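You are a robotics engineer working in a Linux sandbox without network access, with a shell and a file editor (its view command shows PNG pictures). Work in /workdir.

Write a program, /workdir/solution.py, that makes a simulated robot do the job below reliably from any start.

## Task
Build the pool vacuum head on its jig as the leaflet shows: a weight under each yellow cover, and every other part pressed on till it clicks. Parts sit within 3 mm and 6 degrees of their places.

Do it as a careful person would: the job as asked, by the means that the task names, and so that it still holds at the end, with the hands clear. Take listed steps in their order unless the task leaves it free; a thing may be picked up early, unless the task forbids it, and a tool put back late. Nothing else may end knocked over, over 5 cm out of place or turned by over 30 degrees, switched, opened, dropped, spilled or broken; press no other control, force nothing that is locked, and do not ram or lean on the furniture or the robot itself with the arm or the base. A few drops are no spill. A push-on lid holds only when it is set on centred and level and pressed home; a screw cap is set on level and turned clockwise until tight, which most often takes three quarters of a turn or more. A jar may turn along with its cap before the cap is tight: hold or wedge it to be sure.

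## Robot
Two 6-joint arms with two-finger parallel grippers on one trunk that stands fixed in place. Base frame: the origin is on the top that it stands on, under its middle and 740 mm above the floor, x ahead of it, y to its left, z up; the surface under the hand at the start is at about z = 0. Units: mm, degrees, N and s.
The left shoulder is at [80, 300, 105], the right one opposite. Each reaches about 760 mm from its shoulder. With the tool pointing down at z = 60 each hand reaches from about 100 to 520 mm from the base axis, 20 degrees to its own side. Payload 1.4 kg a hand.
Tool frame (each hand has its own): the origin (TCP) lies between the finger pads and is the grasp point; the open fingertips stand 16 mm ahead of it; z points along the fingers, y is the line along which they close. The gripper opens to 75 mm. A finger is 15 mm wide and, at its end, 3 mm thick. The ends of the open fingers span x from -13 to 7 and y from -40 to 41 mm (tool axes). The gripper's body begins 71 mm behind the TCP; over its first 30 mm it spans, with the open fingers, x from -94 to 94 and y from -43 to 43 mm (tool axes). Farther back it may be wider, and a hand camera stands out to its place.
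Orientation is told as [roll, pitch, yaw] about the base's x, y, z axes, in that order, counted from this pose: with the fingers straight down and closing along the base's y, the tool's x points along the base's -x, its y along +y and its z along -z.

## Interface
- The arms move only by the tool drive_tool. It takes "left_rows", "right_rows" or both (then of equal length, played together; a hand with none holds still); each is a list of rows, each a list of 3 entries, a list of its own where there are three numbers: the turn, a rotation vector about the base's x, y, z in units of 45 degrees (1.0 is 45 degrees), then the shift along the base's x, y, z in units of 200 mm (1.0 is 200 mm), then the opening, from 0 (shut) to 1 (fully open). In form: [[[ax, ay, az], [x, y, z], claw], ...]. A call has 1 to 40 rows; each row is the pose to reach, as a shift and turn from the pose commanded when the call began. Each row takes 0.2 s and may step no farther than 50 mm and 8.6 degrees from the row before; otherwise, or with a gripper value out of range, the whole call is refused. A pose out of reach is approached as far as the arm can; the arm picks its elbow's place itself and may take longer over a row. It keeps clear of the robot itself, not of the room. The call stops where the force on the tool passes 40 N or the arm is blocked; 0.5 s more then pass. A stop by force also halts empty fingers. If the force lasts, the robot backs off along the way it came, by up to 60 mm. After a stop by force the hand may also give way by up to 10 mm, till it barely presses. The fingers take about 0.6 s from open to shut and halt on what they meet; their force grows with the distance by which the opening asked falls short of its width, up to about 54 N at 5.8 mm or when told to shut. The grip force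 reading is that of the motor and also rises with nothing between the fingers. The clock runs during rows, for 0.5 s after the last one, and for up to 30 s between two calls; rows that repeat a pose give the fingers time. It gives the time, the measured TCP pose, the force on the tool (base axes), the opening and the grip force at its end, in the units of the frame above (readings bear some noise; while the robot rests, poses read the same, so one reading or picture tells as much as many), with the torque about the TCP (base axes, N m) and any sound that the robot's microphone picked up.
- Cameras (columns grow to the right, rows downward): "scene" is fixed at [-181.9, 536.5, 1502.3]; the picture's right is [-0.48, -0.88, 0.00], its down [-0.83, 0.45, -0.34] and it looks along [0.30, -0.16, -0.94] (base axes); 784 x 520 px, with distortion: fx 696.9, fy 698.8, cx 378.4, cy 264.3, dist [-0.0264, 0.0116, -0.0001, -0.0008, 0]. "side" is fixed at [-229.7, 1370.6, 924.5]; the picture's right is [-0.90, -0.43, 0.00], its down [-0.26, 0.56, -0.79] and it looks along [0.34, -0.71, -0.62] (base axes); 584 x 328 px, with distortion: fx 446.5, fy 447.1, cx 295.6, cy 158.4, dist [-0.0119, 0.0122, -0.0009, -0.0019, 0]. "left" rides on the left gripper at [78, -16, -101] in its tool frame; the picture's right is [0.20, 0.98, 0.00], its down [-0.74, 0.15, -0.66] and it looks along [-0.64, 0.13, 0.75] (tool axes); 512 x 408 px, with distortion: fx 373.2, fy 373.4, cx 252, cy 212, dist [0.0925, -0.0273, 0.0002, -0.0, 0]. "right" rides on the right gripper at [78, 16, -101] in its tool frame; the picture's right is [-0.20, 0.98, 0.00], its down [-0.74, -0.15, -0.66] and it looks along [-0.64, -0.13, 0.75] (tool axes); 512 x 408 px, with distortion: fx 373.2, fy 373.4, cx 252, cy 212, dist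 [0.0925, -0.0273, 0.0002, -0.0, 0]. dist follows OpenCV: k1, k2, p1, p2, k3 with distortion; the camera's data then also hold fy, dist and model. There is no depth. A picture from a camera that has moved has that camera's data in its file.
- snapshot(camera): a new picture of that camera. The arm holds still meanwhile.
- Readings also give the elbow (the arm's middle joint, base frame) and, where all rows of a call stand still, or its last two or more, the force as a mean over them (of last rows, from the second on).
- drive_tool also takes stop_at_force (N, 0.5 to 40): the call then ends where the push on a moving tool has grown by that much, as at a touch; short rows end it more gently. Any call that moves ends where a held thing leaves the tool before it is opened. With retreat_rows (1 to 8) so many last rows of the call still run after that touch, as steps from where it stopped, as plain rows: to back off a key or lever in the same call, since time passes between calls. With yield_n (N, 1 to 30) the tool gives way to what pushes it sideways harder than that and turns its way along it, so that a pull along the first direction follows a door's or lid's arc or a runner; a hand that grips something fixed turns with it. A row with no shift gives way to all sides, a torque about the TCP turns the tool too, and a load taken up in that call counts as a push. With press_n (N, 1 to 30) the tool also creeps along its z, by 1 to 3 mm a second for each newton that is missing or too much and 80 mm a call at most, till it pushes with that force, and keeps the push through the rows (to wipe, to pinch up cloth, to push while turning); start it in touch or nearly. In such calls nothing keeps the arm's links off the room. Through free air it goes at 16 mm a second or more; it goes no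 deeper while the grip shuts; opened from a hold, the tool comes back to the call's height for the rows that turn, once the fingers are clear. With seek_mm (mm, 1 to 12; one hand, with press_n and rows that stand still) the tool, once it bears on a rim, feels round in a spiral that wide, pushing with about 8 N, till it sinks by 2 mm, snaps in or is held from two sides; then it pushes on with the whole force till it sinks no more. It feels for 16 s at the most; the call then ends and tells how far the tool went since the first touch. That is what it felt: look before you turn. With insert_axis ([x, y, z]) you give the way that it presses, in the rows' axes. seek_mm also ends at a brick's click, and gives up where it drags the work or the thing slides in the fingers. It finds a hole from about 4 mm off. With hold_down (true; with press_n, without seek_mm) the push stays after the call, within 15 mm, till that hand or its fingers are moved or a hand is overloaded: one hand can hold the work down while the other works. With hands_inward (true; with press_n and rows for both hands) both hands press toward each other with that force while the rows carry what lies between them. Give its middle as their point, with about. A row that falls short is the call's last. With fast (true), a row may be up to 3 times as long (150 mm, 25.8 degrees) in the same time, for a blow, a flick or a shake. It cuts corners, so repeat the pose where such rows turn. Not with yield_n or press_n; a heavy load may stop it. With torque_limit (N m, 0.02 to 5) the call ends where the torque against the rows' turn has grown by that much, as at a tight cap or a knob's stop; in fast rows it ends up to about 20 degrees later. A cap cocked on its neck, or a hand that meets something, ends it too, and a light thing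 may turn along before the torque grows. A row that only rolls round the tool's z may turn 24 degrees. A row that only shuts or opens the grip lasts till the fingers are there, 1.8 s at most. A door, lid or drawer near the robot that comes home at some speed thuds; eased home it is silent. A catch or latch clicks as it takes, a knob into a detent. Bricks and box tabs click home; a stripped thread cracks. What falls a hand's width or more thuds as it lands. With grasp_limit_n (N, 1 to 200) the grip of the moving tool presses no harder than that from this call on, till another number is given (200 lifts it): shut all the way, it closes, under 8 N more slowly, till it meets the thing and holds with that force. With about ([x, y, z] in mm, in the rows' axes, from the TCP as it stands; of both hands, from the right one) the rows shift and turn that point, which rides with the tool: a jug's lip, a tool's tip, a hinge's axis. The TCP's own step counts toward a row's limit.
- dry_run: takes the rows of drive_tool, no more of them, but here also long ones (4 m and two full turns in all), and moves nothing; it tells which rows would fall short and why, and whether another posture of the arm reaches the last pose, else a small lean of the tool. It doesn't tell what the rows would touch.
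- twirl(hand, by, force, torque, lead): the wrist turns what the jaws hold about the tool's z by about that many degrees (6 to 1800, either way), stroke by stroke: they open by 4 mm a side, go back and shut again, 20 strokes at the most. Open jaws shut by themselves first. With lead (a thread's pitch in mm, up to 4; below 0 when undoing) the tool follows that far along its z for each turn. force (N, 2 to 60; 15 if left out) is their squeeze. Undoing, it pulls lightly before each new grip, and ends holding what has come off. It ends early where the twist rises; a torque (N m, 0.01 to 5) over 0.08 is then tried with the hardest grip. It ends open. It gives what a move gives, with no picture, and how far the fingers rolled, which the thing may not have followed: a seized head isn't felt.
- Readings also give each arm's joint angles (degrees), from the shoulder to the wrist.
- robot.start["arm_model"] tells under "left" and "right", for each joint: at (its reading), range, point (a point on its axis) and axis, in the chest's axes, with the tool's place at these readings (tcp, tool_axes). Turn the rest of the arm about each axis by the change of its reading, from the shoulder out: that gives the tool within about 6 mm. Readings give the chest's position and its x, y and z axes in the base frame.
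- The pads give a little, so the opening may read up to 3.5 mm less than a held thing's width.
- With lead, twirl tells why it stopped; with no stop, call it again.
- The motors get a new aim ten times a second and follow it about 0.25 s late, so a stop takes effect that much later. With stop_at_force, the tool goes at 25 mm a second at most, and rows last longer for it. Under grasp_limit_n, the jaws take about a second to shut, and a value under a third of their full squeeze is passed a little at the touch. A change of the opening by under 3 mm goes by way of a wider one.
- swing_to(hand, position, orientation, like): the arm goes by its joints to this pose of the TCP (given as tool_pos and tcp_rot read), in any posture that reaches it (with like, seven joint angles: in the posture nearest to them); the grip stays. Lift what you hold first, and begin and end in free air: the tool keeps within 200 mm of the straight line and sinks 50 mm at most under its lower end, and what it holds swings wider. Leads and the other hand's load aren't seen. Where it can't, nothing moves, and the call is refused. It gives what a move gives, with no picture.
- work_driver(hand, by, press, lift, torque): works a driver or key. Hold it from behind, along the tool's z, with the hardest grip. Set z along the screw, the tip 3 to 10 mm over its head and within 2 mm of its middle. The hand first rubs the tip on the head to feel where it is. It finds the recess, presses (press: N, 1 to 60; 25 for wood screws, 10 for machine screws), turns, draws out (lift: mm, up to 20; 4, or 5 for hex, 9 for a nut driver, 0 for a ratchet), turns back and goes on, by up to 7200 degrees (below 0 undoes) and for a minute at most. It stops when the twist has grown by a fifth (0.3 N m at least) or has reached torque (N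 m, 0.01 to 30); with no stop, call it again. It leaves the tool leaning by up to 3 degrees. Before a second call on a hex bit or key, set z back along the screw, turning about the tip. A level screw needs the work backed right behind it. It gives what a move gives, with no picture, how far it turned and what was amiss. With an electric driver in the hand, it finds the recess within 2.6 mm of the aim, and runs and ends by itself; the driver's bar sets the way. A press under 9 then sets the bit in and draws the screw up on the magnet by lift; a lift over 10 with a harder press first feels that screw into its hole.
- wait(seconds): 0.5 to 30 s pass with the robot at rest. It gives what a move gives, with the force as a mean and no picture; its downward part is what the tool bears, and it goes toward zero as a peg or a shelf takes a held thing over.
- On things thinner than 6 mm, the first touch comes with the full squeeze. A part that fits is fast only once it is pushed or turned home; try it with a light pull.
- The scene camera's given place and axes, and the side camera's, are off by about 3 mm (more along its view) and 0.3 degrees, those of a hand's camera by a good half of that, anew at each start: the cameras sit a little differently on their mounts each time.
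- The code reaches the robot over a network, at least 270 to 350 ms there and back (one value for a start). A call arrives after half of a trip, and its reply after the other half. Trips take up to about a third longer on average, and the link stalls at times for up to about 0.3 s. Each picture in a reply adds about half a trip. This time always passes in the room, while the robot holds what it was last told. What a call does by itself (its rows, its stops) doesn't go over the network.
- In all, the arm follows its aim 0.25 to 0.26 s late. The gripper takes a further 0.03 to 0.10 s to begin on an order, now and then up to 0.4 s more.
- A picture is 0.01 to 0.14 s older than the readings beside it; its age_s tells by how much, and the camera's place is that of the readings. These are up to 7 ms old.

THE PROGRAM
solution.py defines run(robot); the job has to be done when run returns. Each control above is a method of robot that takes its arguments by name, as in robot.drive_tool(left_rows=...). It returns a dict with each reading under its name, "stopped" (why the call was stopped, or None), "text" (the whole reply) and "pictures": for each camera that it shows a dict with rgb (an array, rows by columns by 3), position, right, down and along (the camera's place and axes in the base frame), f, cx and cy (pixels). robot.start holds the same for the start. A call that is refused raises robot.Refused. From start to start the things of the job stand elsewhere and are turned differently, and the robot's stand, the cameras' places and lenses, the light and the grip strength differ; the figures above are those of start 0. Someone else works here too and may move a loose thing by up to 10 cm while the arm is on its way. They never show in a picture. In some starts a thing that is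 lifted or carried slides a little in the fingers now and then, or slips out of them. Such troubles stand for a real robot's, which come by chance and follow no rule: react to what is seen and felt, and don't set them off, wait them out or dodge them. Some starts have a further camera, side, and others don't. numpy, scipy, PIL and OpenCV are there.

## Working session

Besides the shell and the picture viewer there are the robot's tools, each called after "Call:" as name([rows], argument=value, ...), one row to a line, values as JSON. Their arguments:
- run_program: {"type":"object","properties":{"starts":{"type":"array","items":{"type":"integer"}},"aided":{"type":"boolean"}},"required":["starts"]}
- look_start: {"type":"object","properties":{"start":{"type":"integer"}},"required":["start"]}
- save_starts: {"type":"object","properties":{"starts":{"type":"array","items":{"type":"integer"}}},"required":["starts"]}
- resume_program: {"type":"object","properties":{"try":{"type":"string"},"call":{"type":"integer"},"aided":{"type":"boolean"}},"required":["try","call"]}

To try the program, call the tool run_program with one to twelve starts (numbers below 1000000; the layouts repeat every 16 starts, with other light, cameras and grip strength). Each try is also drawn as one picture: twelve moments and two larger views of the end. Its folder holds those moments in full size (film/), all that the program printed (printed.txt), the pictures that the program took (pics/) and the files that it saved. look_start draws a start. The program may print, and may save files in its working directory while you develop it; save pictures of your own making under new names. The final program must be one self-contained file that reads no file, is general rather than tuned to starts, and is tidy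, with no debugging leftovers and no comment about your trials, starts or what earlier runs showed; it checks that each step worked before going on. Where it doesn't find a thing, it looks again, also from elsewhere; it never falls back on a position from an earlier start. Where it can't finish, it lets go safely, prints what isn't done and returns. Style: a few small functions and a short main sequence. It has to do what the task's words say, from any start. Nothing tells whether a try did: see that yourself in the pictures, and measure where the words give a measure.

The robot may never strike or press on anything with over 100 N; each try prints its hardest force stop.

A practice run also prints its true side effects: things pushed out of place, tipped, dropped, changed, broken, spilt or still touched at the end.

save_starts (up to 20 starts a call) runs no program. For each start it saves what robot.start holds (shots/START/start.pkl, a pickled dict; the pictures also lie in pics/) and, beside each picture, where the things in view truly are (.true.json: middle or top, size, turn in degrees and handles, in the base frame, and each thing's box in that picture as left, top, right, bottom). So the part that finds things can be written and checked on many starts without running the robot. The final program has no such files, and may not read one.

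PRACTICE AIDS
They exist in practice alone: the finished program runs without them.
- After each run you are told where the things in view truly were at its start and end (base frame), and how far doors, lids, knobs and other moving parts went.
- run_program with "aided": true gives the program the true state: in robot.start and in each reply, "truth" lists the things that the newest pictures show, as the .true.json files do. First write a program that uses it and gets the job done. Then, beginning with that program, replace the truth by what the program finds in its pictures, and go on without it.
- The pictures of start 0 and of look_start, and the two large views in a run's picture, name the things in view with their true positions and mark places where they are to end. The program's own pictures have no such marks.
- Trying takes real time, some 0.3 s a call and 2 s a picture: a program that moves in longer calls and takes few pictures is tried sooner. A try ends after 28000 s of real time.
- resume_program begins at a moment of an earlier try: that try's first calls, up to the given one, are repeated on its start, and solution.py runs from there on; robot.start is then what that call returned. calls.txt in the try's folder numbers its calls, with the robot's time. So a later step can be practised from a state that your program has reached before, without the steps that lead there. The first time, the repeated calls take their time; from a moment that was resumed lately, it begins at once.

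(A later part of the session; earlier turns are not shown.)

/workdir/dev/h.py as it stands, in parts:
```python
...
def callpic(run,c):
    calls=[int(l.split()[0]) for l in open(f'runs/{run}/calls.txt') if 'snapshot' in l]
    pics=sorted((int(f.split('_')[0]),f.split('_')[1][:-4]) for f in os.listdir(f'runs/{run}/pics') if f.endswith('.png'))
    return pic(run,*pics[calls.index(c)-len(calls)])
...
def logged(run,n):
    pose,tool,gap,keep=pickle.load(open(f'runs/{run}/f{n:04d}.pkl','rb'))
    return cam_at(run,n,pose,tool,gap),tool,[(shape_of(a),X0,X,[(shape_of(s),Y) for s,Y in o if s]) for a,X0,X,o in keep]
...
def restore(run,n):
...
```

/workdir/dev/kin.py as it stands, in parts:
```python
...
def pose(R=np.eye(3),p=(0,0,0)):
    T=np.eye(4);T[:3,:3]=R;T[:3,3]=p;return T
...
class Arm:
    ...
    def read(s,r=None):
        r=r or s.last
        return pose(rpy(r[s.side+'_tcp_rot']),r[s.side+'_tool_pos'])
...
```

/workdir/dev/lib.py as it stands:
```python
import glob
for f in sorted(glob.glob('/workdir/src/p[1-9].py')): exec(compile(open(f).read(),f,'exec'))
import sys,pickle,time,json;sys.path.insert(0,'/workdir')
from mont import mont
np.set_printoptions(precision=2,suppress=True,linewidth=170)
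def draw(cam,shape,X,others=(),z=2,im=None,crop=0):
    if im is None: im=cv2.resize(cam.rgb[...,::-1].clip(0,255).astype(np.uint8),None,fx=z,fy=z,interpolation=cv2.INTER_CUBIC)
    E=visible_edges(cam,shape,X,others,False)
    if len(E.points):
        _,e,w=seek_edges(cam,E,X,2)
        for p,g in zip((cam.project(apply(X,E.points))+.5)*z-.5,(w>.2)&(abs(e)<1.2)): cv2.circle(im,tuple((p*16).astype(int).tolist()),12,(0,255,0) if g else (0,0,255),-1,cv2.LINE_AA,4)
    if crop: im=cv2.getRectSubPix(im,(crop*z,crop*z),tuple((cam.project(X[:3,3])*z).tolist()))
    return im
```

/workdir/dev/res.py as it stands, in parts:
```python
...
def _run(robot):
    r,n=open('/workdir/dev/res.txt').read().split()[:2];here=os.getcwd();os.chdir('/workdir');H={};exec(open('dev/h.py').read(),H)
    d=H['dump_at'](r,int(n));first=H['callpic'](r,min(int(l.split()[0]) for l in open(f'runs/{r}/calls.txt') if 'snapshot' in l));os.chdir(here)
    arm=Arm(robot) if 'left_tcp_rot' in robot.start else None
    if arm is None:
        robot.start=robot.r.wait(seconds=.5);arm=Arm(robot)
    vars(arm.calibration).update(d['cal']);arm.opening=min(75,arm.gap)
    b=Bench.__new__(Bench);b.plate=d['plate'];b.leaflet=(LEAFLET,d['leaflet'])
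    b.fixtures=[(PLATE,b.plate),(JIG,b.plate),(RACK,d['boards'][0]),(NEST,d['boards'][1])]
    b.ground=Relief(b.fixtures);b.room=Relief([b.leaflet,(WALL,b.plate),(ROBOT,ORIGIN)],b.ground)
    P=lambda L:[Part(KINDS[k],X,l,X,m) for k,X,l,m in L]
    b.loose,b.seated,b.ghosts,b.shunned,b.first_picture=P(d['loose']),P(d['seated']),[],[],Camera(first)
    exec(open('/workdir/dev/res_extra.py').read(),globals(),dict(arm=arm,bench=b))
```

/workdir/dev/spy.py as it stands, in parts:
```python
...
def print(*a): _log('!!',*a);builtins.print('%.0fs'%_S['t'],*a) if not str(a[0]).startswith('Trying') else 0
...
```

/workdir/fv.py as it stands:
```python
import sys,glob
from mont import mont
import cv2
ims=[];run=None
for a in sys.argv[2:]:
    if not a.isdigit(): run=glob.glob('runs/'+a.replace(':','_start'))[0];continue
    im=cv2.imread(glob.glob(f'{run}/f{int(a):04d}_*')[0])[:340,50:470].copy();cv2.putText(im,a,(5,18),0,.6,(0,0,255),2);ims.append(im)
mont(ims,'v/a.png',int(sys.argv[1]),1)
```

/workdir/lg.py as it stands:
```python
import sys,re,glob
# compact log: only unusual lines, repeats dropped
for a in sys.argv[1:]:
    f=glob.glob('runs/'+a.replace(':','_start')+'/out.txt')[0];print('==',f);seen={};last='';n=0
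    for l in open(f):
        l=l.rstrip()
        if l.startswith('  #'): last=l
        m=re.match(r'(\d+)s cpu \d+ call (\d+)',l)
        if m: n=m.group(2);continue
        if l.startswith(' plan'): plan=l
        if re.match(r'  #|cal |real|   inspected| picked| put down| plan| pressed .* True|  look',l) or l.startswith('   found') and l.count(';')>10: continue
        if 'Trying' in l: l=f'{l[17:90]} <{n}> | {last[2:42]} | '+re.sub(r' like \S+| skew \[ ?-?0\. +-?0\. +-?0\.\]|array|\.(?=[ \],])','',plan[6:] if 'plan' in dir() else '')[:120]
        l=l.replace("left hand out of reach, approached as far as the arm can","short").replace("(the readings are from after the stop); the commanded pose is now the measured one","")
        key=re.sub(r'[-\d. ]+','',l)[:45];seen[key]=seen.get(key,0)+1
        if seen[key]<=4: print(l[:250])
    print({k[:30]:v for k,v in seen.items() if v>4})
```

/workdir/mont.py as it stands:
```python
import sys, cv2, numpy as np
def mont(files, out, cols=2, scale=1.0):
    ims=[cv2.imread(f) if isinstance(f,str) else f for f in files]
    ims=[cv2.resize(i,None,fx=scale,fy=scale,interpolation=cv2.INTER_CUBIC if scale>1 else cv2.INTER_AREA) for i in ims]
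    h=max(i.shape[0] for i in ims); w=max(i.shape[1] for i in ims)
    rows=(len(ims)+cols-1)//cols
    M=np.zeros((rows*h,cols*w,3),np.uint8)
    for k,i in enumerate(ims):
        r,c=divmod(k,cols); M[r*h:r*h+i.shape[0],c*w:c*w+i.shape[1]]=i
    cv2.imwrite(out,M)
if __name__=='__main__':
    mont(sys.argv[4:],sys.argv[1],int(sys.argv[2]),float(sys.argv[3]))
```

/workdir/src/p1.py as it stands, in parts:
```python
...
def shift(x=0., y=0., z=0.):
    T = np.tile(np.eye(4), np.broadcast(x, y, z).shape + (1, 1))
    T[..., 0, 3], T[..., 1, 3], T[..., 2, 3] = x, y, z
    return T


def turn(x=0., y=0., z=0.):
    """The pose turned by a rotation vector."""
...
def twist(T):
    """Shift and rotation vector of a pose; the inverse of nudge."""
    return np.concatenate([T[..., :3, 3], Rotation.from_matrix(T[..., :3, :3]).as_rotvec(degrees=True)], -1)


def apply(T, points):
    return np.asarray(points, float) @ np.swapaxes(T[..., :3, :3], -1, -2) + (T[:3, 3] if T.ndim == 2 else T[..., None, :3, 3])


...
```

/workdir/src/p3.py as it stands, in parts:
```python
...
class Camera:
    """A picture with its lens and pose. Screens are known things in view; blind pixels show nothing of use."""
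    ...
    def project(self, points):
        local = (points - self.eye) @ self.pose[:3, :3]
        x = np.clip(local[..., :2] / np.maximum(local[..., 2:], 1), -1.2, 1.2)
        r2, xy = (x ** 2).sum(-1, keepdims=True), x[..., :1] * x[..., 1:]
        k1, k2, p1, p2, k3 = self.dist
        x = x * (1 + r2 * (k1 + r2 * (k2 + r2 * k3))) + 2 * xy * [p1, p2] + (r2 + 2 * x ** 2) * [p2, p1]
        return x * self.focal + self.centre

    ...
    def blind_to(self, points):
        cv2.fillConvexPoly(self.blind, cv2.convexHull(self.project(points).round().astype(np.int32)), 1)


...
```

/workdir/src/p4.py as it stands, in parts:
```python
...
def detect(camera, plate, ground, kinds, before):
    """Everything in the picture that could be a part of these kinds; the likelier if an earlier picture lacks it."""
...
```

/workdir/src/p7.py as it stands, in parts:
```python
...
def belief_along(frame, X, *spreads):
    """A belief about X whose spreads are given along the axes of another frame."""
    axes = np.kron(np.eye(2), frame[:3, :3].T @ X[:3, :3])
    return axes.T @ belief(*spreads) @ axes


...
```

```bash
cd /workdir; python lg.py 023:44 023:45 023:46 023:48 023:51 023:52
```

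```text
== runs/023_start44/out.txt
  call 588 {'heard': 'pop'} F [7.6, 0.0, 9.1] at [209.3, 298.7, 54.5]
the wheel does not sit in its seat. <541> | #563 seat (0.87 0.85) 0.87/2 [0.2 0.  0. | wheel at [525 641  19] cost 7 w 14 q [-42  48  60  40  67 -33] stop None
the fingers missed the wheel. <598> | #605 m_whe 0.80/5 [0.1 0.6 0.1] [ 0.1 -0 | wheel at [210 292  34] cost 22 w 14 q [  2  17 114  79  89   1] stop None
   found whe [209 294  44] 0.86;
  call 627 {'heard': 'pop'} F [-2.1, 0.5, -2.8] at [206.6, 298.1, 109.5]
the wheel is not where it was seen. <741> | #743 m_whe 0.19/4 [26.4  2.1 -1.4] [-0.3 | wheel at [331  75  20] cost 2 w 14 q [ 45  26  91  63  91 -45] stop None
   found whe [370  72  15] 0.94;
   found hos [285 536  36] 0.55;
the hose cuff is not where it was seen. <842> | #842 m_hos 0.15/4 [-20.9  27.4 -13.4] [  | wheel at [328  75  18] cost 1 w 14 q [41 29 87 64 90 -4] stop None
   found hos [286 536  36] 0.55;
the hose cuff is not where it was seen. <859> | #859 m_hos 0.14/4 [-13.1  26.5 -11.8] [  | wheel at [328  75  18] cost 1 w 14 q [41 29 87 64 90 -4] stop None
   found hos [287 536  36] 0.56;
the hose cuff is not where it was seen. <876> | #876 m_hos 0.18/4 [-0.5 -0.9  1. ] [-0.3 | wheel at [328  75  18] cost 1 w 14 q [41 29 87 64 90 -4] stop None
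   found hos [288 536  36] 0.55;
the hose cuff is not where it was seen. <893> | #893 m_hos 0.14/4 [-23.2  28.3 -12.7] [  | wheel at [328  75  18] cost 1 w 14 q [41 29 87 64 90 -4] stop None
!! Not fitted: 1 x hose cuff, 1 x handle
{'foundhos[];': 20, 'thehosecuffisnotwhereitwasseen': 20}
== runs/023_start45/out.txt
  call 579 {'short': "row 1 (row 1: the arm would meet the robot's body; short by 6.0 mm and 0.0 degrees)"} F [0.1, 1.7, 0.9] at [123.5, 400.6, 76.2]
  call 580 {'short': "row 1 (row 1: the arm would meet the robot's body; short by 9.0 mm and 0.0 degrees)"} F [0.9, 1.7, 0.6] at [123.5, 400.6, 76.2]
  call 582 {'short': "row 1 (row 1: the arm would meet the robot's body; short by 10.0 mm and 0.0 degrees)"} F [0.1, 1.0, 1.4] at [123.5, 400.5, 76.2]
  call 583 {'short': "row 1 (row 1: the arm would meet the robot's body; short by 9.0 mm and 0.0 degrees)"} F [0.0, 0.4, 0.8] at [123.5, 400.5, 76.2]
the arm falls short. <573> | #581 m_whe 0.74/5 [-0.1  0.6 -0.1] [ 0.4 | wheel at [111 389  19] cost 18 w 38 q [-73 -29 148  61  91  36] stop (([275,  24,  19]), ([0, 0, 1]))
the arm falls short. <587> | #589 m_whe 0.67/5 [-0.1 -1.1  0.1] [0.   | wheel at [111 390  19] cost 24 w 38 q [-85  -3 139  65  82  23] stop (([275,  24,  19]), ([0, 0, 1]))
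the arm falls short. <595> | #601 m_whe 0.80/5 [ 0.1  0.2 -0.4] [-0.1 | wheel at [111 389  19] cost 26 w 38 q [-55 -18 143  66 105  56] stop (([275,  24,  19]), ([0, 0, 1]))
the arm falls short. <607> | #616 m_whe 0.86/5 [-0.4 -0.  -0.3] [0.1  | wheel at [110 389  18] cost 29 w 38 q [-31 -13 144  74  92 -99] stop (([275,  24,  19]), ([0, 0, 1]))
!! The vacuum head is built.
{'call{\'short\':"row(row:thearmwo': 29, 'thearmfallsshort<>|#m_whe/[][|': 6}
== runs/023_start46/out.txt
the weight is not where it was seen. <55> | #57 m_wei 0.20/4 [-0.4 22.  -0.3] [ 0.6  | weight at [333  29   7] cost 1 w 28 q [42 37 79 64 90 24] stop None
   found wei [273  61   7] 0.99;
  call 399 {} F [-7.6, -0.2, 24.9] at [319.8, 298.9, 59.4]
 pressed wheel False [ 0.5 -1.2 -1.1] lead [ 1.2  0.7 -0.8] lags -0.8 0.2 0.3 -1.0 -0.5 0.3 -0.1 -0.0 -0.5 -0.2 -0.3 -0.2 0.3 0.4 0.3 0.5 0.5 0.9 2.0 3.2 W 3.7 4.9 5.1 4.9 5.9 7.0
  call 433 {} F [-10.6, 0.9, 23.7] at [319.5, 298.3, 58.4]
 pressed wheel False [-0.8 -0.8 -2.2] lead [-0.2  1.6 -1.2] lags -0.4 0.4 0.2 0.2 -1.0 -0.7 -0.5 0.2 -0.6 -0.9 -0.6 -0.8 -0.7 -0.5 0.1 -0.2 -0.7 0.5 1.7 2.8 3.6 W 4.4 5.5 5.5 5.3 6.1 7.4
  call 466 {} F [-10.2, 0.5, 24.9] at [319.9, 299.1, 58.6]
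  call 467 {} F [-8.5, -0.4, 23.9] at [319.9, 299.0, 58.6]
 pressed wheel False [-0.5 -0.9 -2.1] lead [ 0.6  1.6 -1.4] lags 0.2 0.5 -0.3 -0.0 -0.1 -0.2 -0.9 -0.7 -0.9 -0.5 -0.7 -1.3 -0.3 -0.8 -0.1 0.2 -0.2 0.5 1.7 2.7 3.3 W 4.4 5.5 5.0 5.1 6.0 7.5
the wheel does not go home. <357> | #439 seat (0.84 0.85) 0.84/2 [-0.   0.   | wheel at [ 95 560  19] cost 2 w 14 q [-90   6 116  57  90  52] stop None
   found han [405 292  68] 0.92;
  call 531 {'heard': 'pop'} F [-2.7, 1.8, 1.5] at [310.2, 307.7, 59.8]
the wheel does not sit in its seat. <488> | #504 seat (0.79 0.80) 0.79/2 [-0. -0. -0 | wheel at [328  76  18] cost 10 w 14 q [40 27 89 63 90 -4] stop None
  call 548 {'heard': 'pop'} F [-1.6, -0.7, -1.7] at [326.9, 302.7, 89.1]
 pressed wheel False [-0.2 -0.9 -1. ] lead [-0.2  0.9 -1.1] lags 0.4 -0.7 -0.3 0.5 0.4 0.4 0.5 0.1 -0.0 1.0 0.7 0.6 0.7 0.7 0.8 0.1 1.1 1.3 2.6 3.2 W 4.3 5.4 6.2 5.8 6.1 7.1
   found han [400 296  68] 0.94;
!! The vacuum head is built.
{'call{}F[,,]at[,,]': 5, 'pressedwheelFalse[]lead[]lagsW': 5}
== runs/023_start48/out.txt
the wheel cannot be placed as it is held. <23> | #39 held (0.19 0.86) 0.86/28 [-2.1 -0.5  | wheel at [384 772  13] cost 45 w 38 skew [-23  14   0] q [-51  39  88   7 111  20] stop (([ 94, 573,  19]), ([0, 0, 1]))
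 pressed cover False [3.4 0.1 1.3] lead [-1.6  1.  -0.9] lags 0.5 0.3 0.3 1.3 1.9 3.1 W 3.2 4.6 6.0 6.2 6.2 7.2
  call 388 {} F [-5.1, -0.3, 24.5] at [265.9, 480.4, 46.2]
  call 389 {} F [-6.9, 0.6, 27.3] at [265.5, 479.8, 45.3]
 pressed cover False [ 3.2 -0.5  0.1] lead [-0.5  1.2 -1.5] lags 0.3 0.1 -0.2 0.7 1.8 2.4 3.5 W 4.6 5.7 5.6 6.1 7.0 7.6
  call 406 {} F [-5.1, 0.6, 25.5] at [265.9, 479.7, 46.2]
  call 407 {} F [-4.6, 0.2, 26.8] at [265.1, 478.8, 44.9]
 pressed cover False [ 2.8 -2.1 -1.3] lead [-0.2  1.5 -1.1] lags -0.4 -0.3 -1.0 0.4 1.6 2.8 W 3.1 4.0 5.1 6.3 6.3 6.6 6.8 7.7
the cover does not go home. <336> | #393 seat (0.79 0.81) 0.79/2 [ 0. -0.  0 | cover at [510 -51   9] cost 20 w 42 q [39 58 43 55 97 15] stop None
  call 674 {'heard': 'pop'} F [0.4, -0.5, 4.6] at [207.5, 207.3, 59.0]
!! The vacuum head is built.
{'call{}F[,,]at[,,]': 5}
== runs/023_start51/out.txt
   found whe [551 761  15] 0.94;
no free way. <19> | #21 m_whe 0.73/4 [-0.7 -2.2 -1.6] [-1.6  | wheel at [534 563  13] cost 45 w 38 q [-36  58  43  59  68  -0] stop (([ 65, 575,  19]), ([0, 0, 1]))
   found whe [543 778  15] 0.94;
no free way. <24> | #21 m_whe 0.73/4 [-0.7 -2.2 -1.6] [-1.6  | wheel at [534 563  13] cost 57 w 38 q [-36  58  43  59  68  -0] stop (([ 65, 575,  19]), ([0, 0, 1]))
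   found whe [538 784  15] 0.94;
   found whe [522 809  15] 0.92;
  call 291 {} F [-5.2, -0.6, 27.0] at [256.2, 476.2, 44.1]
  call 292 {} F [-4.1, -2.3, 28.9] at [255.9, 475.9, 43.2]
 pressed cover False [ 1.5 -1.6 -3.1] lead [-0.   0.6 -0.8] lags -0.0 -0.1 -0.9 -0.1 -0.3 0.4 1.4 2.5 3.7 W 4.8 5.3 5.3 6.4 6.7 7.3
no free way. <575> | #578 m_whe 0.73/4 [-4.7  1.5 -2.4] [-2.3 | wheel at [534 563  13] cost 69 w 38 q [-37  59  42  60  65  -4] stop (([290,  36,  19]), ([0, 0, 1]))
no free way. <581> | #578 m_whe 0.73/4 [-4.7  1.5 -2.4] [-2.3 | wheel at [534 563  13] cost 81 w 38 q [-36  58  43  59  68  -0] stop (([290,  36,  19]), ([0, 0, 1]))
no free way. <590> | #578 m_whe 0.73/4 [-4.7  1.5 -2.4] [-2.3 | wheel at [534 563  13] cost 113 w 38 skew [-9  4 16] q [-36  57  44  59  76  24] stop (([290,  36,  19]), ([0, 0, 1]))
no free way. <596> | #578 m_whe 0.73/4 [-4.7  1.5 -2.4] [-2.3 | wheel at [534 563  13] cost 126 w 38 skew [-9  4 16] q [-36  57  44  59  76  24] stop (([290,  36,  19]), ([0, 0, 1]))
no way to take a wheel to its seat. <708> | #696 held (0.76 0.76) 0.76/2 [-0.1  0.7  | wheel at [443 942  12] cost inf w 14 q [-46  83  17  78 152  -6] stop None
no way to take a wheel to its seat. <711> | #696 held (0.76 0.76) 0.76/2 [-0.1  0.7  | wheel at [443 942  12] cost inf w 14 q [-46  83  17  78 152  -6] stop None
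no way to take a wheel to its seat. <714> | #696 held (0.76 0.76) 0.76/2 [-0.1  0.7  | wheel at [443 942  12] cost inf w 14 q [-46  83  17  78 152  -6] stop None
no way to take a wheel to its seat. <717> | #696 held (0.76 0.76) 0.76/2 [-0.1  0.7  | wheel at [443 942  12] cost inf w 14 q [-46  83  17  78 152  -6] stop None
!! Not fitted: 1 x wheel, 1 x hose cuff, 1 x handle
{'foundwhe[];': 10, 'nofreeway<>|#m_whe/[][|wheelat': 8, 'nowaytotakeawheeltoitsseat<>|#': 19}
== runs/023_start52/out.txt
  call 275 {} F [-7.1, -2.6, 27.3] at [265.7, 487.1, 48.4]
 pressed cover False [ 4.4 -0.7 -0.1] lead [-0.1 -0.3 -1.1] lags 0.0 -1.0 -0.3 0.7 1.8 2.8 W 3.5 4.5 5.6 6.1 6.8 6.8 7.6
 pressed cover False [4.2 0.2 3.9] lead [ 0.4  0.6 -0.2] lags 0.6 0.0 0.7 0.9 2.0 2.9 W 3.8 4.8 5.8 7.1
 pressed cover False [ 4.1 -0.5  0.9] lead [-0.5  0.2 -1. ] lags 0.6 0.7 0.5 0.7 1.8 2.7 4.0 W 4.5 5.7 6.4 6.0 7.0
the cover does not go home. <244> | #297 seat (0.79 0.77) 0.79/2 [-0.  -0.1  | cover at [556  28   9] cost 16 w 42 q [ 28  61  37  58  84 -13] stop None
   found hos [415 474  34] 0.83;
!! The vacuum head is built.
{}
```

```bash
cd /workdir; grep -n "found" runs/023_start44/out.txt | head -8 | cut -c1-700; sed -n '/call 8[2-4][0-9] survey/,+8p' runs/023_start44/out.txt | cut -c1-200 | head -20; grep snapshot runs/023_start44/calls.txt | awk '$1>820 && $1<880' | tr '\n' ';'; cat > t46.py <<'E'
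exec(open('dev/h.py').read())
run='023_start44';ims=[]
calls=[int(l.split()[0]) for l in open(f'runs/{run}/calls.txt') if 'snapshot' in l]
for n in [3]+[c for c in calls if 830<c<860]:
    p=callpic(run,n);im=p['rgb'][...,::-1].copy()
    if im.shape[1]>600: im=cv2.resize(im[80:284,150:406],None,fx=2,fy=2,interpolation=cv2.INTER_CUBIC)
    cv2.putText(im,str(n),(5,18),0,.6,(0,0,255),2);ims.append(im)
mont(ims[:6],'v/a.png',3,1)
E
python t46.py
```

```text
1:   found cov [490 -57   9] 0.85; cov [426 185   9] 0.81; wei [280  30   7] 0.79; cov [248 -60   9] 0.78; cov [410 -22   9] 0.78; wei [412  79   7] 0.76; wei [137  36   7] 0.75; han [435 454  68] 0.75; whe [553 710  19] 0.70; whe [525 641  19] 0.69; whe [441 349  19] 0.66; whe [231 707  28] 0.65; wei [277 103   7] 0.64; whe [479 815  19] 0.62; whe [277 584  19] 0.62; whe [350 567  19] 0.61; whe [151 596  19] 0.51;
136:   found whe [209 294  44] 0.86;
171:   found whe [370  72  15] 0.94;
189:   found hos [285 536  36] 0.55;
194:   found hos [286 536  36] 0.55;
199:   found hos [287 536  36] 0.56;
204:   found hos [288 536  36] 0.55;
209:   found hos [283 536  36] 0.55;
1596s cpu 306 call 842 survey [0, 0, 0, 1, 0] seated 16
!! Trying again: the hose cuff is not where it was seen.
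   found hos [286 536  36] 0.55;
  #859 m_hos 0.14/4 [-13.1  26.5 -11.8] [  -1.5   -0.4 -174.3]
   inspected hose cuff [286. 536.  36.] q [-48.  13.  89.  73.  91. -11.]
1641s cpu 315 call 859 survey [0, 0, 0, 1, 0] seated 16
!! Trying again: the hose cuff is not where it was seen.
   found hos [287 536  36] 0.56;
  #876 m_hos 0.18/4 [-0.5 -0.9  1. ] [-0.3  4.1  2.3]
828 1558.1 s snapshot;831 1568.7 s snapshot;834 1578.2 s snapshot;836 1582.5 s snapshot;838 1587.0 s snapshot;840 1591.1 s snapshot;842 1596.6 s snapshot;845 1603.8 s snapshot;848 1614.7 s snapshot;851 1624.4 s snapshot;853 1628.2 s snapshot;855 1632.3 s snapshot;857 1636.4 s snapshot;859 1641.7 s snapshot;862 1649.0 s snapshot;865 1659.8 s snapshot;868 1669.3 s snapshot;870 1673.2 s snapshot;872 1677.4 s snapshot;874 1681.6 s snapshot;876 1686.9 s snapshot;879 1694.1 s snapshot;
```

View /workdir/v/a.png

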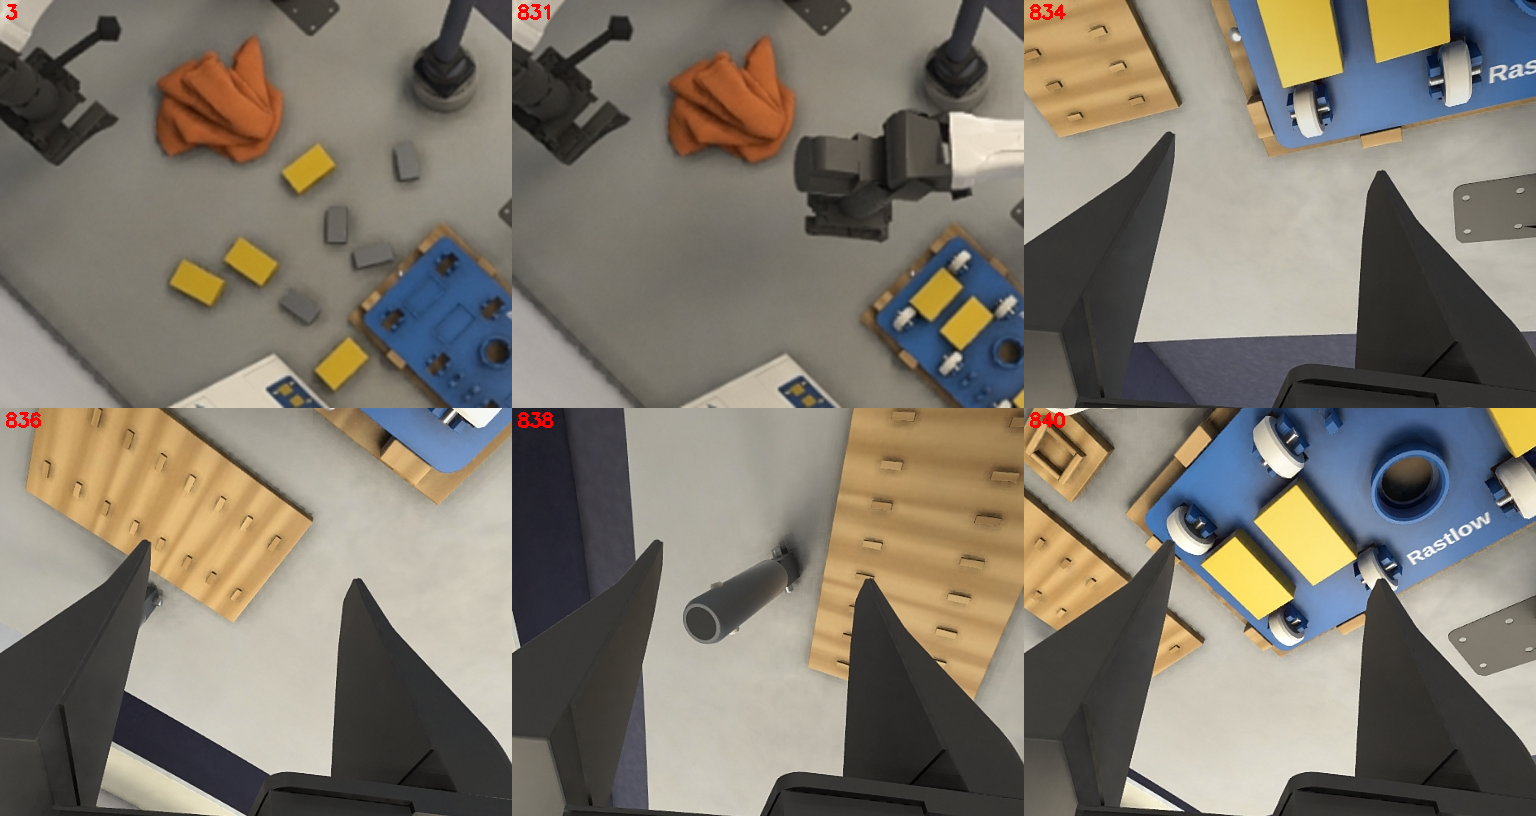

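```bash
cd /workdir; head -8 runs/023_start44/out.txt | cut -c1-200 | tail -7; cat > t46.py <<'E'
exec(open('dev/h.py').read())
run='023_start44';ims=[]
p=callpic(run,3);c=Camera(p);a,b=restore(run,10)
for xy in ((435,455,30),(330,800,60)):
    u=c.project(np.array(xy,float));ims.append(cv2.resize(cv2.getRectSubPix(p['rgb'][...,::-1].copy(),(128,102),tuple(u.tolist())),None,fx=4,fy=4,interpolation=cv2.INTER_CUBIC))
ims.append(cv2.imread(sorted(glob.glob(f'runs/{run}/f*_m_han.jpg'))[0]))
mont(ims,'v/a.png',3,1)
c.blind_to(apply(b.leaflet[1], np.r_[LEAFLET.points, box((0, 180), 424, (0,))]))
for q in sorted(detect(c,b.plate,b.ground,[CUFF,HANDLE],c),key=lambda q:-q.likeness)[:10]: print(q.kind.name,q.pose[:3,3].round(),q.pose[2,:3].round(1),round(q.likeness,2))
E
python t46.py
```

```text
cal 0.75 0.79 0.70 0.71 0.76 0.76 0.76 0.71 [22.49 -8.28 -2.32 -0.24 -1.28 -0.23] [0.   0.38 0.54 3.78 0.57 0.05]
  #26 m_han 0.35/12 [ 15.4 -33.1  -1.1] [  3.1  -2.4 -74.1]
   inspected handle [437. 449.  68.] q [-23.  17.  68.  81.  90.  89.]
104s cpu 62 call 26 survey [0, 0, 0, 1, 0] seated 0
 plan weight at [277. 103.   7.] like 0.64 cost 1 w 28 skew [ 0. -0.  0.] q [ 42.  18. 107.  55.  90.   2.] stop None
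  #28 m_wei 0.68/4 [-0.6 -0.3 -1. ] [-0.8 -0.8  7.3]
  #32 m_wei 0.73/5 [0.5 1.1 0.7] [-0.5 -0.4  0.2]
handle [435. 454.  68.] [0. 0. 1.] 0.75
handle [318. 766.  68.] [0. 0. 1.] 0.71
hose cuff [436. 456.  34.] [0. 0. 1.] 0.63
handle [182. 574.  68.] [0. 0. 1.] 0.48
handle [-68. -57.  15.] [-1.  0.  0.] 0.47
handle [ 81. 224.  68.] [0. 0. 1.] 0.46
handle [415.  91.  68.] [0. 0. 1.] 0.43
handle [  70. -276.   68.] [0. 0. 1.] 0.43
handle [154.  54.  68.] [0. 0. 1.] 0.4
handle [458. 349.  68.] [0. 0. 1.] 0.39
```

View /workdir/v/a.png

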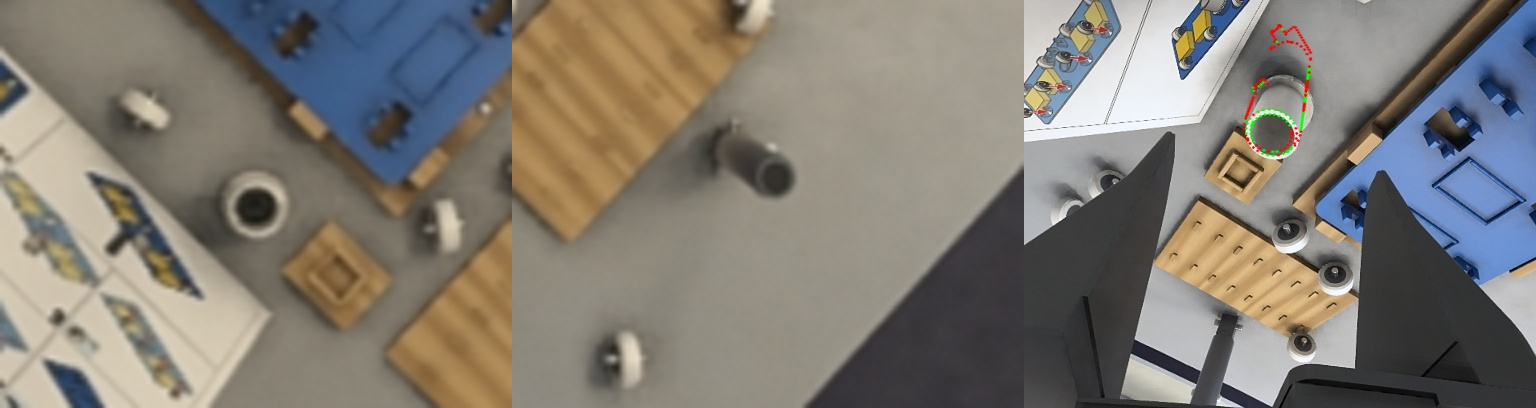

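```bash
cd /workdir; for k in han hos wei cov whe; do echo -n "$k: "; grep -h " m_$k" runs/01[6-9]*/out.txt runs/02*/out.txt | awk '{split($3,a,"/"); b=int(a[1]*20)/20; c[b]++} END{for(k in c) printf "%.2f:%d\n",k,c[k]}' | sort | tr '\n' ' '; echo; done; grep -H " m_han 0.[0-5]" runs/01[6-9]*/out.txt runs/02*/out.txt | cut -c1-90 | head -30; sed -n '/call 244 survey/,/Trying/p' runs/023_start52/out.txt | cut -c1-220; sed -n '/call 336 survey/,/Trying/p' runs/023_start48/out.txt | cut -c1-220
```

```text
han: 0.00:3 0.15:3 0.20:1 0.35:6 0.40:2 0.45:1 0.50:1 0.55:5 0.60:7 0.65:7 0.70:18 0.75:21 0.80:9 0.85:6 0.90:2 
hos: 0.10:13 0.15:7 0.65:1 0.75:1 0.80:3 0.85:4 0.90:11 0.95:5 
wei: 0.00:2 0.20:1 0.40:1 0.45:2 0.50:3 0.55:12 0.60:14 0.65:16 0.70:25 0.75:33 0.80:26 0.85:12 0.90:7 0.95:3 
cov: 0.55:1 0.60:1 0.65:1 0.75:3 0.80:10 0.85:11 0.90:19 0.95:45 1.00:40 
whe: 0.15:2 0.20:1 0.50:4 0.55:11 0.60:30 0.65:39 0.70:64 0.75:67 0.80:60 0.85:40 0.90:10 0.95:1 
runs/017_start42/out.txt:  #23 m_han 0.55/12 [-4.   3.4  1.9] [-31.9 -27.3  18.2]
runs/017_start43/out.txt:  #24 m_han 0.37/12 [ 1.3 -2.6 -1.8] [1.5 7.8 1.4]
runs/017_start43/out.txt:  #31 m_han 0.40/12 [ 0.9 -1.7 -1.7] [1.7 8.3 1.5]
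runs/017_start43/out.txt:  #37 m_han 0.39/12 [16.4 25.2 18.3] [-14.5 -95.4 144.6]
runs/017_start43/out.txt:  #45 m_han 0.00/12 [-0.  0. -0.] [23.2 26.2 -0. ]
runs/017_start43/out.txt:  #53 m_han 0.19/12 [-44.  -63.3 -22.9] [-18.1 -39.7  50.6]
runs/017_start43/out.txt:  #58 m_han 0.37/12 [ 7.4 19.1 53.8] [ 36.7 112.1 119.7]
runs/017_start43/out.txt:  #66 m_han 0.16/12 [-48.3 -45.3  22.8] [-43.1 -18.3 -85.6]
runs/017_start43/out.txt:  #75 m_han 0.00/12 [ 2.5 -2.2  0.1] [-23.6 -25.8  -2.6]
runs/017_start43/out.txt:  #84 m_han 0.23/12 [-42.5 -63.4 -22.9] [-32.5  31.2  66.2]
runs/017_start43/out.txt:  #92 m_han 0.00/12 [-18.5 -46.2  52.8] [ 82.3 -38.8  25.3]
runs/017_start43/out.txt:  #100 m_han 0.18/12 [-42.5 -66.6 -23. ] [-33.   31.1  66.4]
runs/018_start42/out.txt:  #23 m_han 0.56/12 [-4.4  3.4  2.2] [-31.9 -27.5  18.2]
runs/018_start43/out.txt:  #23 m_han 0.39/12 [-0.3 -0.3 -0.9] [-0.3  1.4  1.3]
runs/018_start43/out.txt:  #1142 m_han 0.40/17 [ 9.  -3.   0.6] [ 0.1 -1.2  1.4]
runs/018_start43/out.txt:  #1147 m_han 0.55/17 [ 0.1  0.  -0.3] [ 9.7 34.4 -1.2]
runs/018_start43/out.txt:  #1166 m_han 0.36/12 [-36.3 -33.1 -36.6] [ 33.9  74.2 119.8]
runs/018_start43/out.txt:  #1171 m_han 0.48/12 [ 1.4  2.2 -3.3] [0.2 1.1 4.5]
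runs/018_start43/out.txt:  #1179 m_han 0.57/5 [ 1.7 -2.   0.9] [ 0.1 -0.1 -0.3]
runs/019_start34/out.txt:  #768 m_han 0.53/17 [0.3 0.4 1.4] [ 0.5 -0.4  0.2]
runs/019_start37/out.txt:  #820 m_han 0.59/12 [-5.1  1.6 -2.4] [ 0.  -0.7  1.9]
runs/023_start44/out.txt:  #26 m_han 0.35/12 [ 15.4 -33.1  -1.1] [  3.1  -2.4 -74.1]
515s cpu 94 call 244 survey [0, 0, 0, 0, 0] seated 7
 plan cover at [556.  28.   9.] like 0.85 cost 16 w 42 skew [ 0. -0.  0.] q [ 28.  61.  37.  58.  84. -13.] stop None
  #246 m_cov 0.86/4 [-2.1  1.9 -0.6] [ -0.2  -0.6 174.5]
   inspected cover [554.  30.   8.] q [ 28.  27.  78.  45.  88. 111.]
  #250 m_cov 0.84/5 [ 0.9 -0.8 -0.1] [-0.7  0.2 -0.2]
 picked cover at [555.  29.   8.] like 0.85 cost 15 w 42 skew [ 0. -0.  0.] q [ 28.  60.  38.  58.  82. -18.] stop None gap 41.2
  #258 seat (0.64 0.73) 0.73/2 [ 1.4 -0.6  2. ] [-0.8 -3.2 -0.7] 0.53/1 [ 0.1 -0.3  0.3] [0.2 0.  0.2]
  #261 seat (0.75 0.78) 0.75/2 [-0.  -0.1 -0. ] [-0.1  0.1 -0.3] 0.58/1 [0.  0.6 0.2] [ 0. -0. -0.]
  call 275 {} F [-7.1, -2.6, 27.3] at [265.7, 487.1, 48.4]
 pressed cover False [ 4.4 -0.7 -0.1] lead [-0.1 -0.3 -1.1] lags 0.0 -1.0 -0.3 0.7 1.8 2.8 W 3.5 4.5 5.6 6.1 6.8 6.8 7.6
  #277 seat (0.80 0.80) 0.80/2 [-0.1 -0.1  0. ] [-0.1 -0.1 -0.2] 0.63/1 [-0.1  0.4 -0.2] [ 0.2 -0.  -0.1]
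  #282 seat (0.76 0.77) 0.76/2 [-0.  -0.1  0. ] [-0.1  0.  -0.2] 0.61/1 [-0.   1.2  0.2] [ 0.  -0.   0.1]
 pressed cover False [4.2 0.2 3.9] lead [ 0.4  0.6 -0.2] lags 0.6 0.0 0.7 0.9 2.0 2.9 W 3.8 4.8 5.8 7.1
  #295 seat (0.76 0.79) 0.76/2 [-0.1  0.   0.1] [-0.1 -0.1  0.1] 0.58/1 [0.1 0.2 0.1] [ 0.1 -0.  -0.2]
  #297 seat (0.79 0.77) 0.79/2 [-0.  -0.1  0. ] [-0.1  0.  -0.1] 0.60/1 [ 0.1  0.3 -0.2] [ 0.1 -0.  -0.2]
 pressed cover False [ 4.1 -0.5  0.9] lead [-0.5  0.2 -1. ] lags 0.6 0.7 0.5 0.7 1.8 2.7 4.0 W 4.5 5.7 6.4 6.0 7.0
!! Trying again: the cover does not go home.
762s cpu 197 call 336 survey [0, 0, 0, 0, 0] seated 7
 plan cover at [510. -51.   9.] like 0.88 cost 20 w 42 skew [ 0. -0.  0.] q [39. 58. 43. 55. 97. 15.] stop None
  #338 m_cov 0.80/4 [-0.8  0.7 -0.3] [ -5.9   2.1 179.3]
   inspected cover [509. -50.   9.] q [ 34.  33.  78.  41.  87. 110.]
  #342 m_cov 0.79/5 [ 1.6 -1.8  0.1] [1.  3.8 1. ]
 picked cover at [510. -52.   9.] like 0.88 cost 11 w 42 skew [ 0. -0.  0.] q [39. 55. 49. 48. 98. 14.] stop None gap 41.2
  #354 seat (0.61 0.76) 0.76/2 [ 1.9 -0.6  2.1] [-0.9 -3.5 -1.3] 0.58/1 [ 0.2 -0.2  0.4] [0.3 0.1 0.3]
  #356 seat (0.77 0.81) 0.77/2 [ 0.  -0.2 -0.1] [-0.1  0.  -0.3] 0.60/1 [0.2 0.3 0. ] [ 0.1 -0.  -0.2]
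 pressed cover False [3.4 0.1 1.3] lead [-1.6  1.  -0.9] lags 0.5 0.3 0.3 1.3 1.9 3.1 W 3.2 4.6 6.0 6.2 6.2 7.2
  #371 seat (0.81 0.77) 0.81/2 [-0.2  0.  -0.1] [ 0.  -0.2 -0. ] 0.62/1 [0.3 0.5 0.1] [ 0.1  0.  -0.2]
  #375 seat (0.77 0.82) 0.77/2 [ 0. -0.  0.] [-0.  -0.1 -0. ] 0.61/1 [ 0.2  0.4 -0.1] [ 0.1  0.  -0.2]
  call 388 {} F [-5.1, -0.3, 24.5] at [265.9, 480.4, 46.2]
  call 389 {} F [-6.9, 0.6, 27.3] at [265.5, 479.8, 45.3]
 pressed cover False [ 3.2 -0.5  0.1] lead [-0.5  1.2 -1.5] lags 0.3 0.1 -0.2 0.7 1.8 2.4 3.5 W 4.6 5.7 5.6 6.1 7.0 7.6
  #391 seat (0.82 0.76) 0.82/2 [-0.1  0.1 -0.1] [ 0.1 -0.2  0.1] 0.60/1 [0.1 0.5 0. ] [ 0.1  0.  -0.2]
  #393 seat (0.79 0.81) 0.79/2 [ 0. -0.  0.] [ 0.  -0.1 -0. ] 0.62/1 [0.1 0.6 0.1] [ 0.1  0.1 -0.1]
  call 406 {} F [-5.1, 0.6, 25.5] at [265.9, 479.7, 46.2]
  call 407 {} F [-4.6, 0.2, 26.8] at [265.1, 478.8, 44.9]
  call 408 {} F [-6.7, -3.5, 29.6] at [264.7, 478.3, 44.3]
 pressed cover False [ 2.8 -2.1 -1.3] lead [-0.2  1.5 -1.1] lags -0.4 -0.3 -1.0 0.4 1.6 2.8 W 3.1 4.0 5.1 6.3 6.3 6.6 6.8 7.7
!! Trying again: the cover does not go home.
```

```bash
cd /workdir; python fv.py 4 023:52 250 258 261 277 023:48 342 354 356 371; grep -h -B6 "pressed cover" runs/023_start51/out.txt | grep -A6 "picked.*\[5[0-9][0-9]" | cut -c1-200
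```

```text
 picked cover at [539.  48.   9.] like 0.83 cost 18 w 42 skew [0. 0. 0.] q [ 31.  52.  54.  55. 107.  39.] stop None gap 41.4
  #271 seat (0.57 0.70) 0.70/2 [ 1.6 -0.4  1.8] [-1.5 -3.5 -1.3] 0.66/1 [-1.2  1.3 -0.1] [ 0.2 -0.2  0. ]
  #274 seat (0.73 0.83) 0.83/2 [-0.9  0.8 -2. ] [0.9 3.6 1.4] 0.67/1 [-1.   0.3 -0.6] [0.4 0.1 0.1]
  #276 seat (0.76 0.76) 0.76/2 [-0.  0.  0.] [ 0.1 -0.   0. ] 0.68/1 [-1.3  1.  -0.4] [0.4 0.  0.2]
  call 291 {} F [-5.2, -0.6, 27.0] at [256.2, 476.2, 44.1]
  call 292 {} F [-4.1, -2.3, 28.9] at [255.9, 475.9, 43.2]
 pressed cover False [ 1.5 -1.6 -3.1] lead [-0.   0.6 -0.8] lags -0.0 -0.1 -0.9 -0.1 -0.3 0.4 1.4 2.5 3.7 W 4.8 5.3 5.3 6.4 6.7 7.3
```

View /workdir/v/a.png

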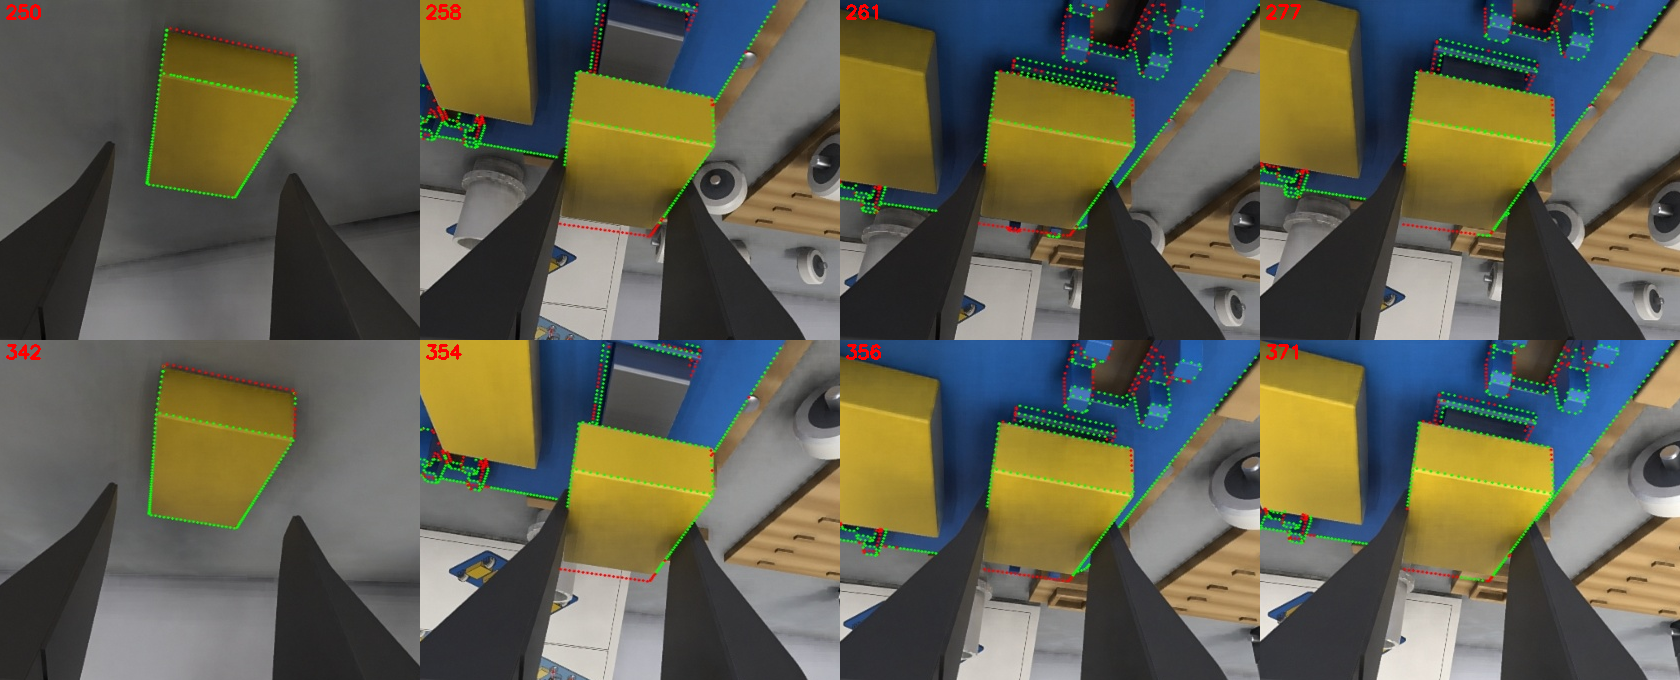

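```bash
cd /workdir; cat > t46.py <<'E'
exec(open('dev/h.py').read())
ims=[]
for run,n in (('023_start52',258),('023_start48',354)):
    c,tool,L=logged(run,n);sh,X0,X,o=L[0]
    ims+=[draw(c,sh,X0,o,3,crop=190),draw(c,sh,X,o,3,crop=190)]
    R=[]
    for x,z,s in product((0,-5,5),(0,-4,4),(-12,-6,0,6,12)):
        Y=tool@shift(x,0,z+11)@turn(y=s)@shift(z=-11)@inv(tool)@X0
        R.append(fit(c,sh,Y,belief_along(tool,Y,5,1.2,5,2.5,8,2.5),o,(12,8,5,3,2)))
    R.sort(key=lambda r:-r[1])
    print(twist(inv(tool)@X0),twist(inv(X0)@X))
    for Y,sc in R[::5]: print(round(sc,2),twist(inv(X0)@Y))
    ims.append(draw(c,sh,R[0][0],o,3,crop=190))
mont(ims,'v/a.png',3,1)
E
python t46.py
```

```text
[   2.57    0.     15.72   -0.09 -154.75   -0.03] [ 1.37 -0.58  1.98 -0.81 -3.23 -0.72]
0.77 [ 1.3  -0.53  1.84 -0.66 -2.93 -0.63]
0.75 [ 1.2  -0.67  2.13 -0.91 -3.25 -0.87]
0.75 [ 1.31 -0.57  1.91 -0.75 -3.05 -0.71]
0.74 [ 1.4  -0.55  1.89 -0.76 -3.12 -0.66]
0.73 [ 1.44 -0.56  1.94 -0.79 -3.26 -0.67]
0.73 [ 1.51 -0.49  1.78 -0.67 -3.08 -0.55]
0.71 [ 1.32 -0.61  2.09 -0.87 -3.35 -0.76]
0.7 [ 1.59 -0.5   1.84 -0.72 -3.29 -0.55]
0.4 [-2.79 -0.31  0.86  0.37 -1.1  -0.48]
[  -0.38    0.     16.4    -0.19 -154.69   -0.04] [ 1.87 -0.61  2.06 -0.89 -3.5  -1.31]
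0.79 [ 1.79 -0.55  1.8  -0.68 -3.03 -1.23]
0.78 [ 1.76 -0.64  2.05 -0.89 -3.35 -1.37]
0.76 [ 1.77 -0.67  2.22 -1.   -3.63 -1.41]
0.75 [ 1.56 -0.57  1.81 -0.66 -2.79 -1.25]
0.74 [ 2.1  -0.52  1.9  -0.79 -3.52 -1.14]
0.73 [ 2.08 -0.54  1.99 -0.84 -3.64 -1.17]
0.68 [ 1.47 -0.42  1.45 -0.45 -2.22 -0.95]
0.66 [ 1.27 -0.07  0.66 -0.05 -0.97 -0.29]
0.42 [-4.87 -0.29  1.02  0.51 -2.23 -1.1 ]
```

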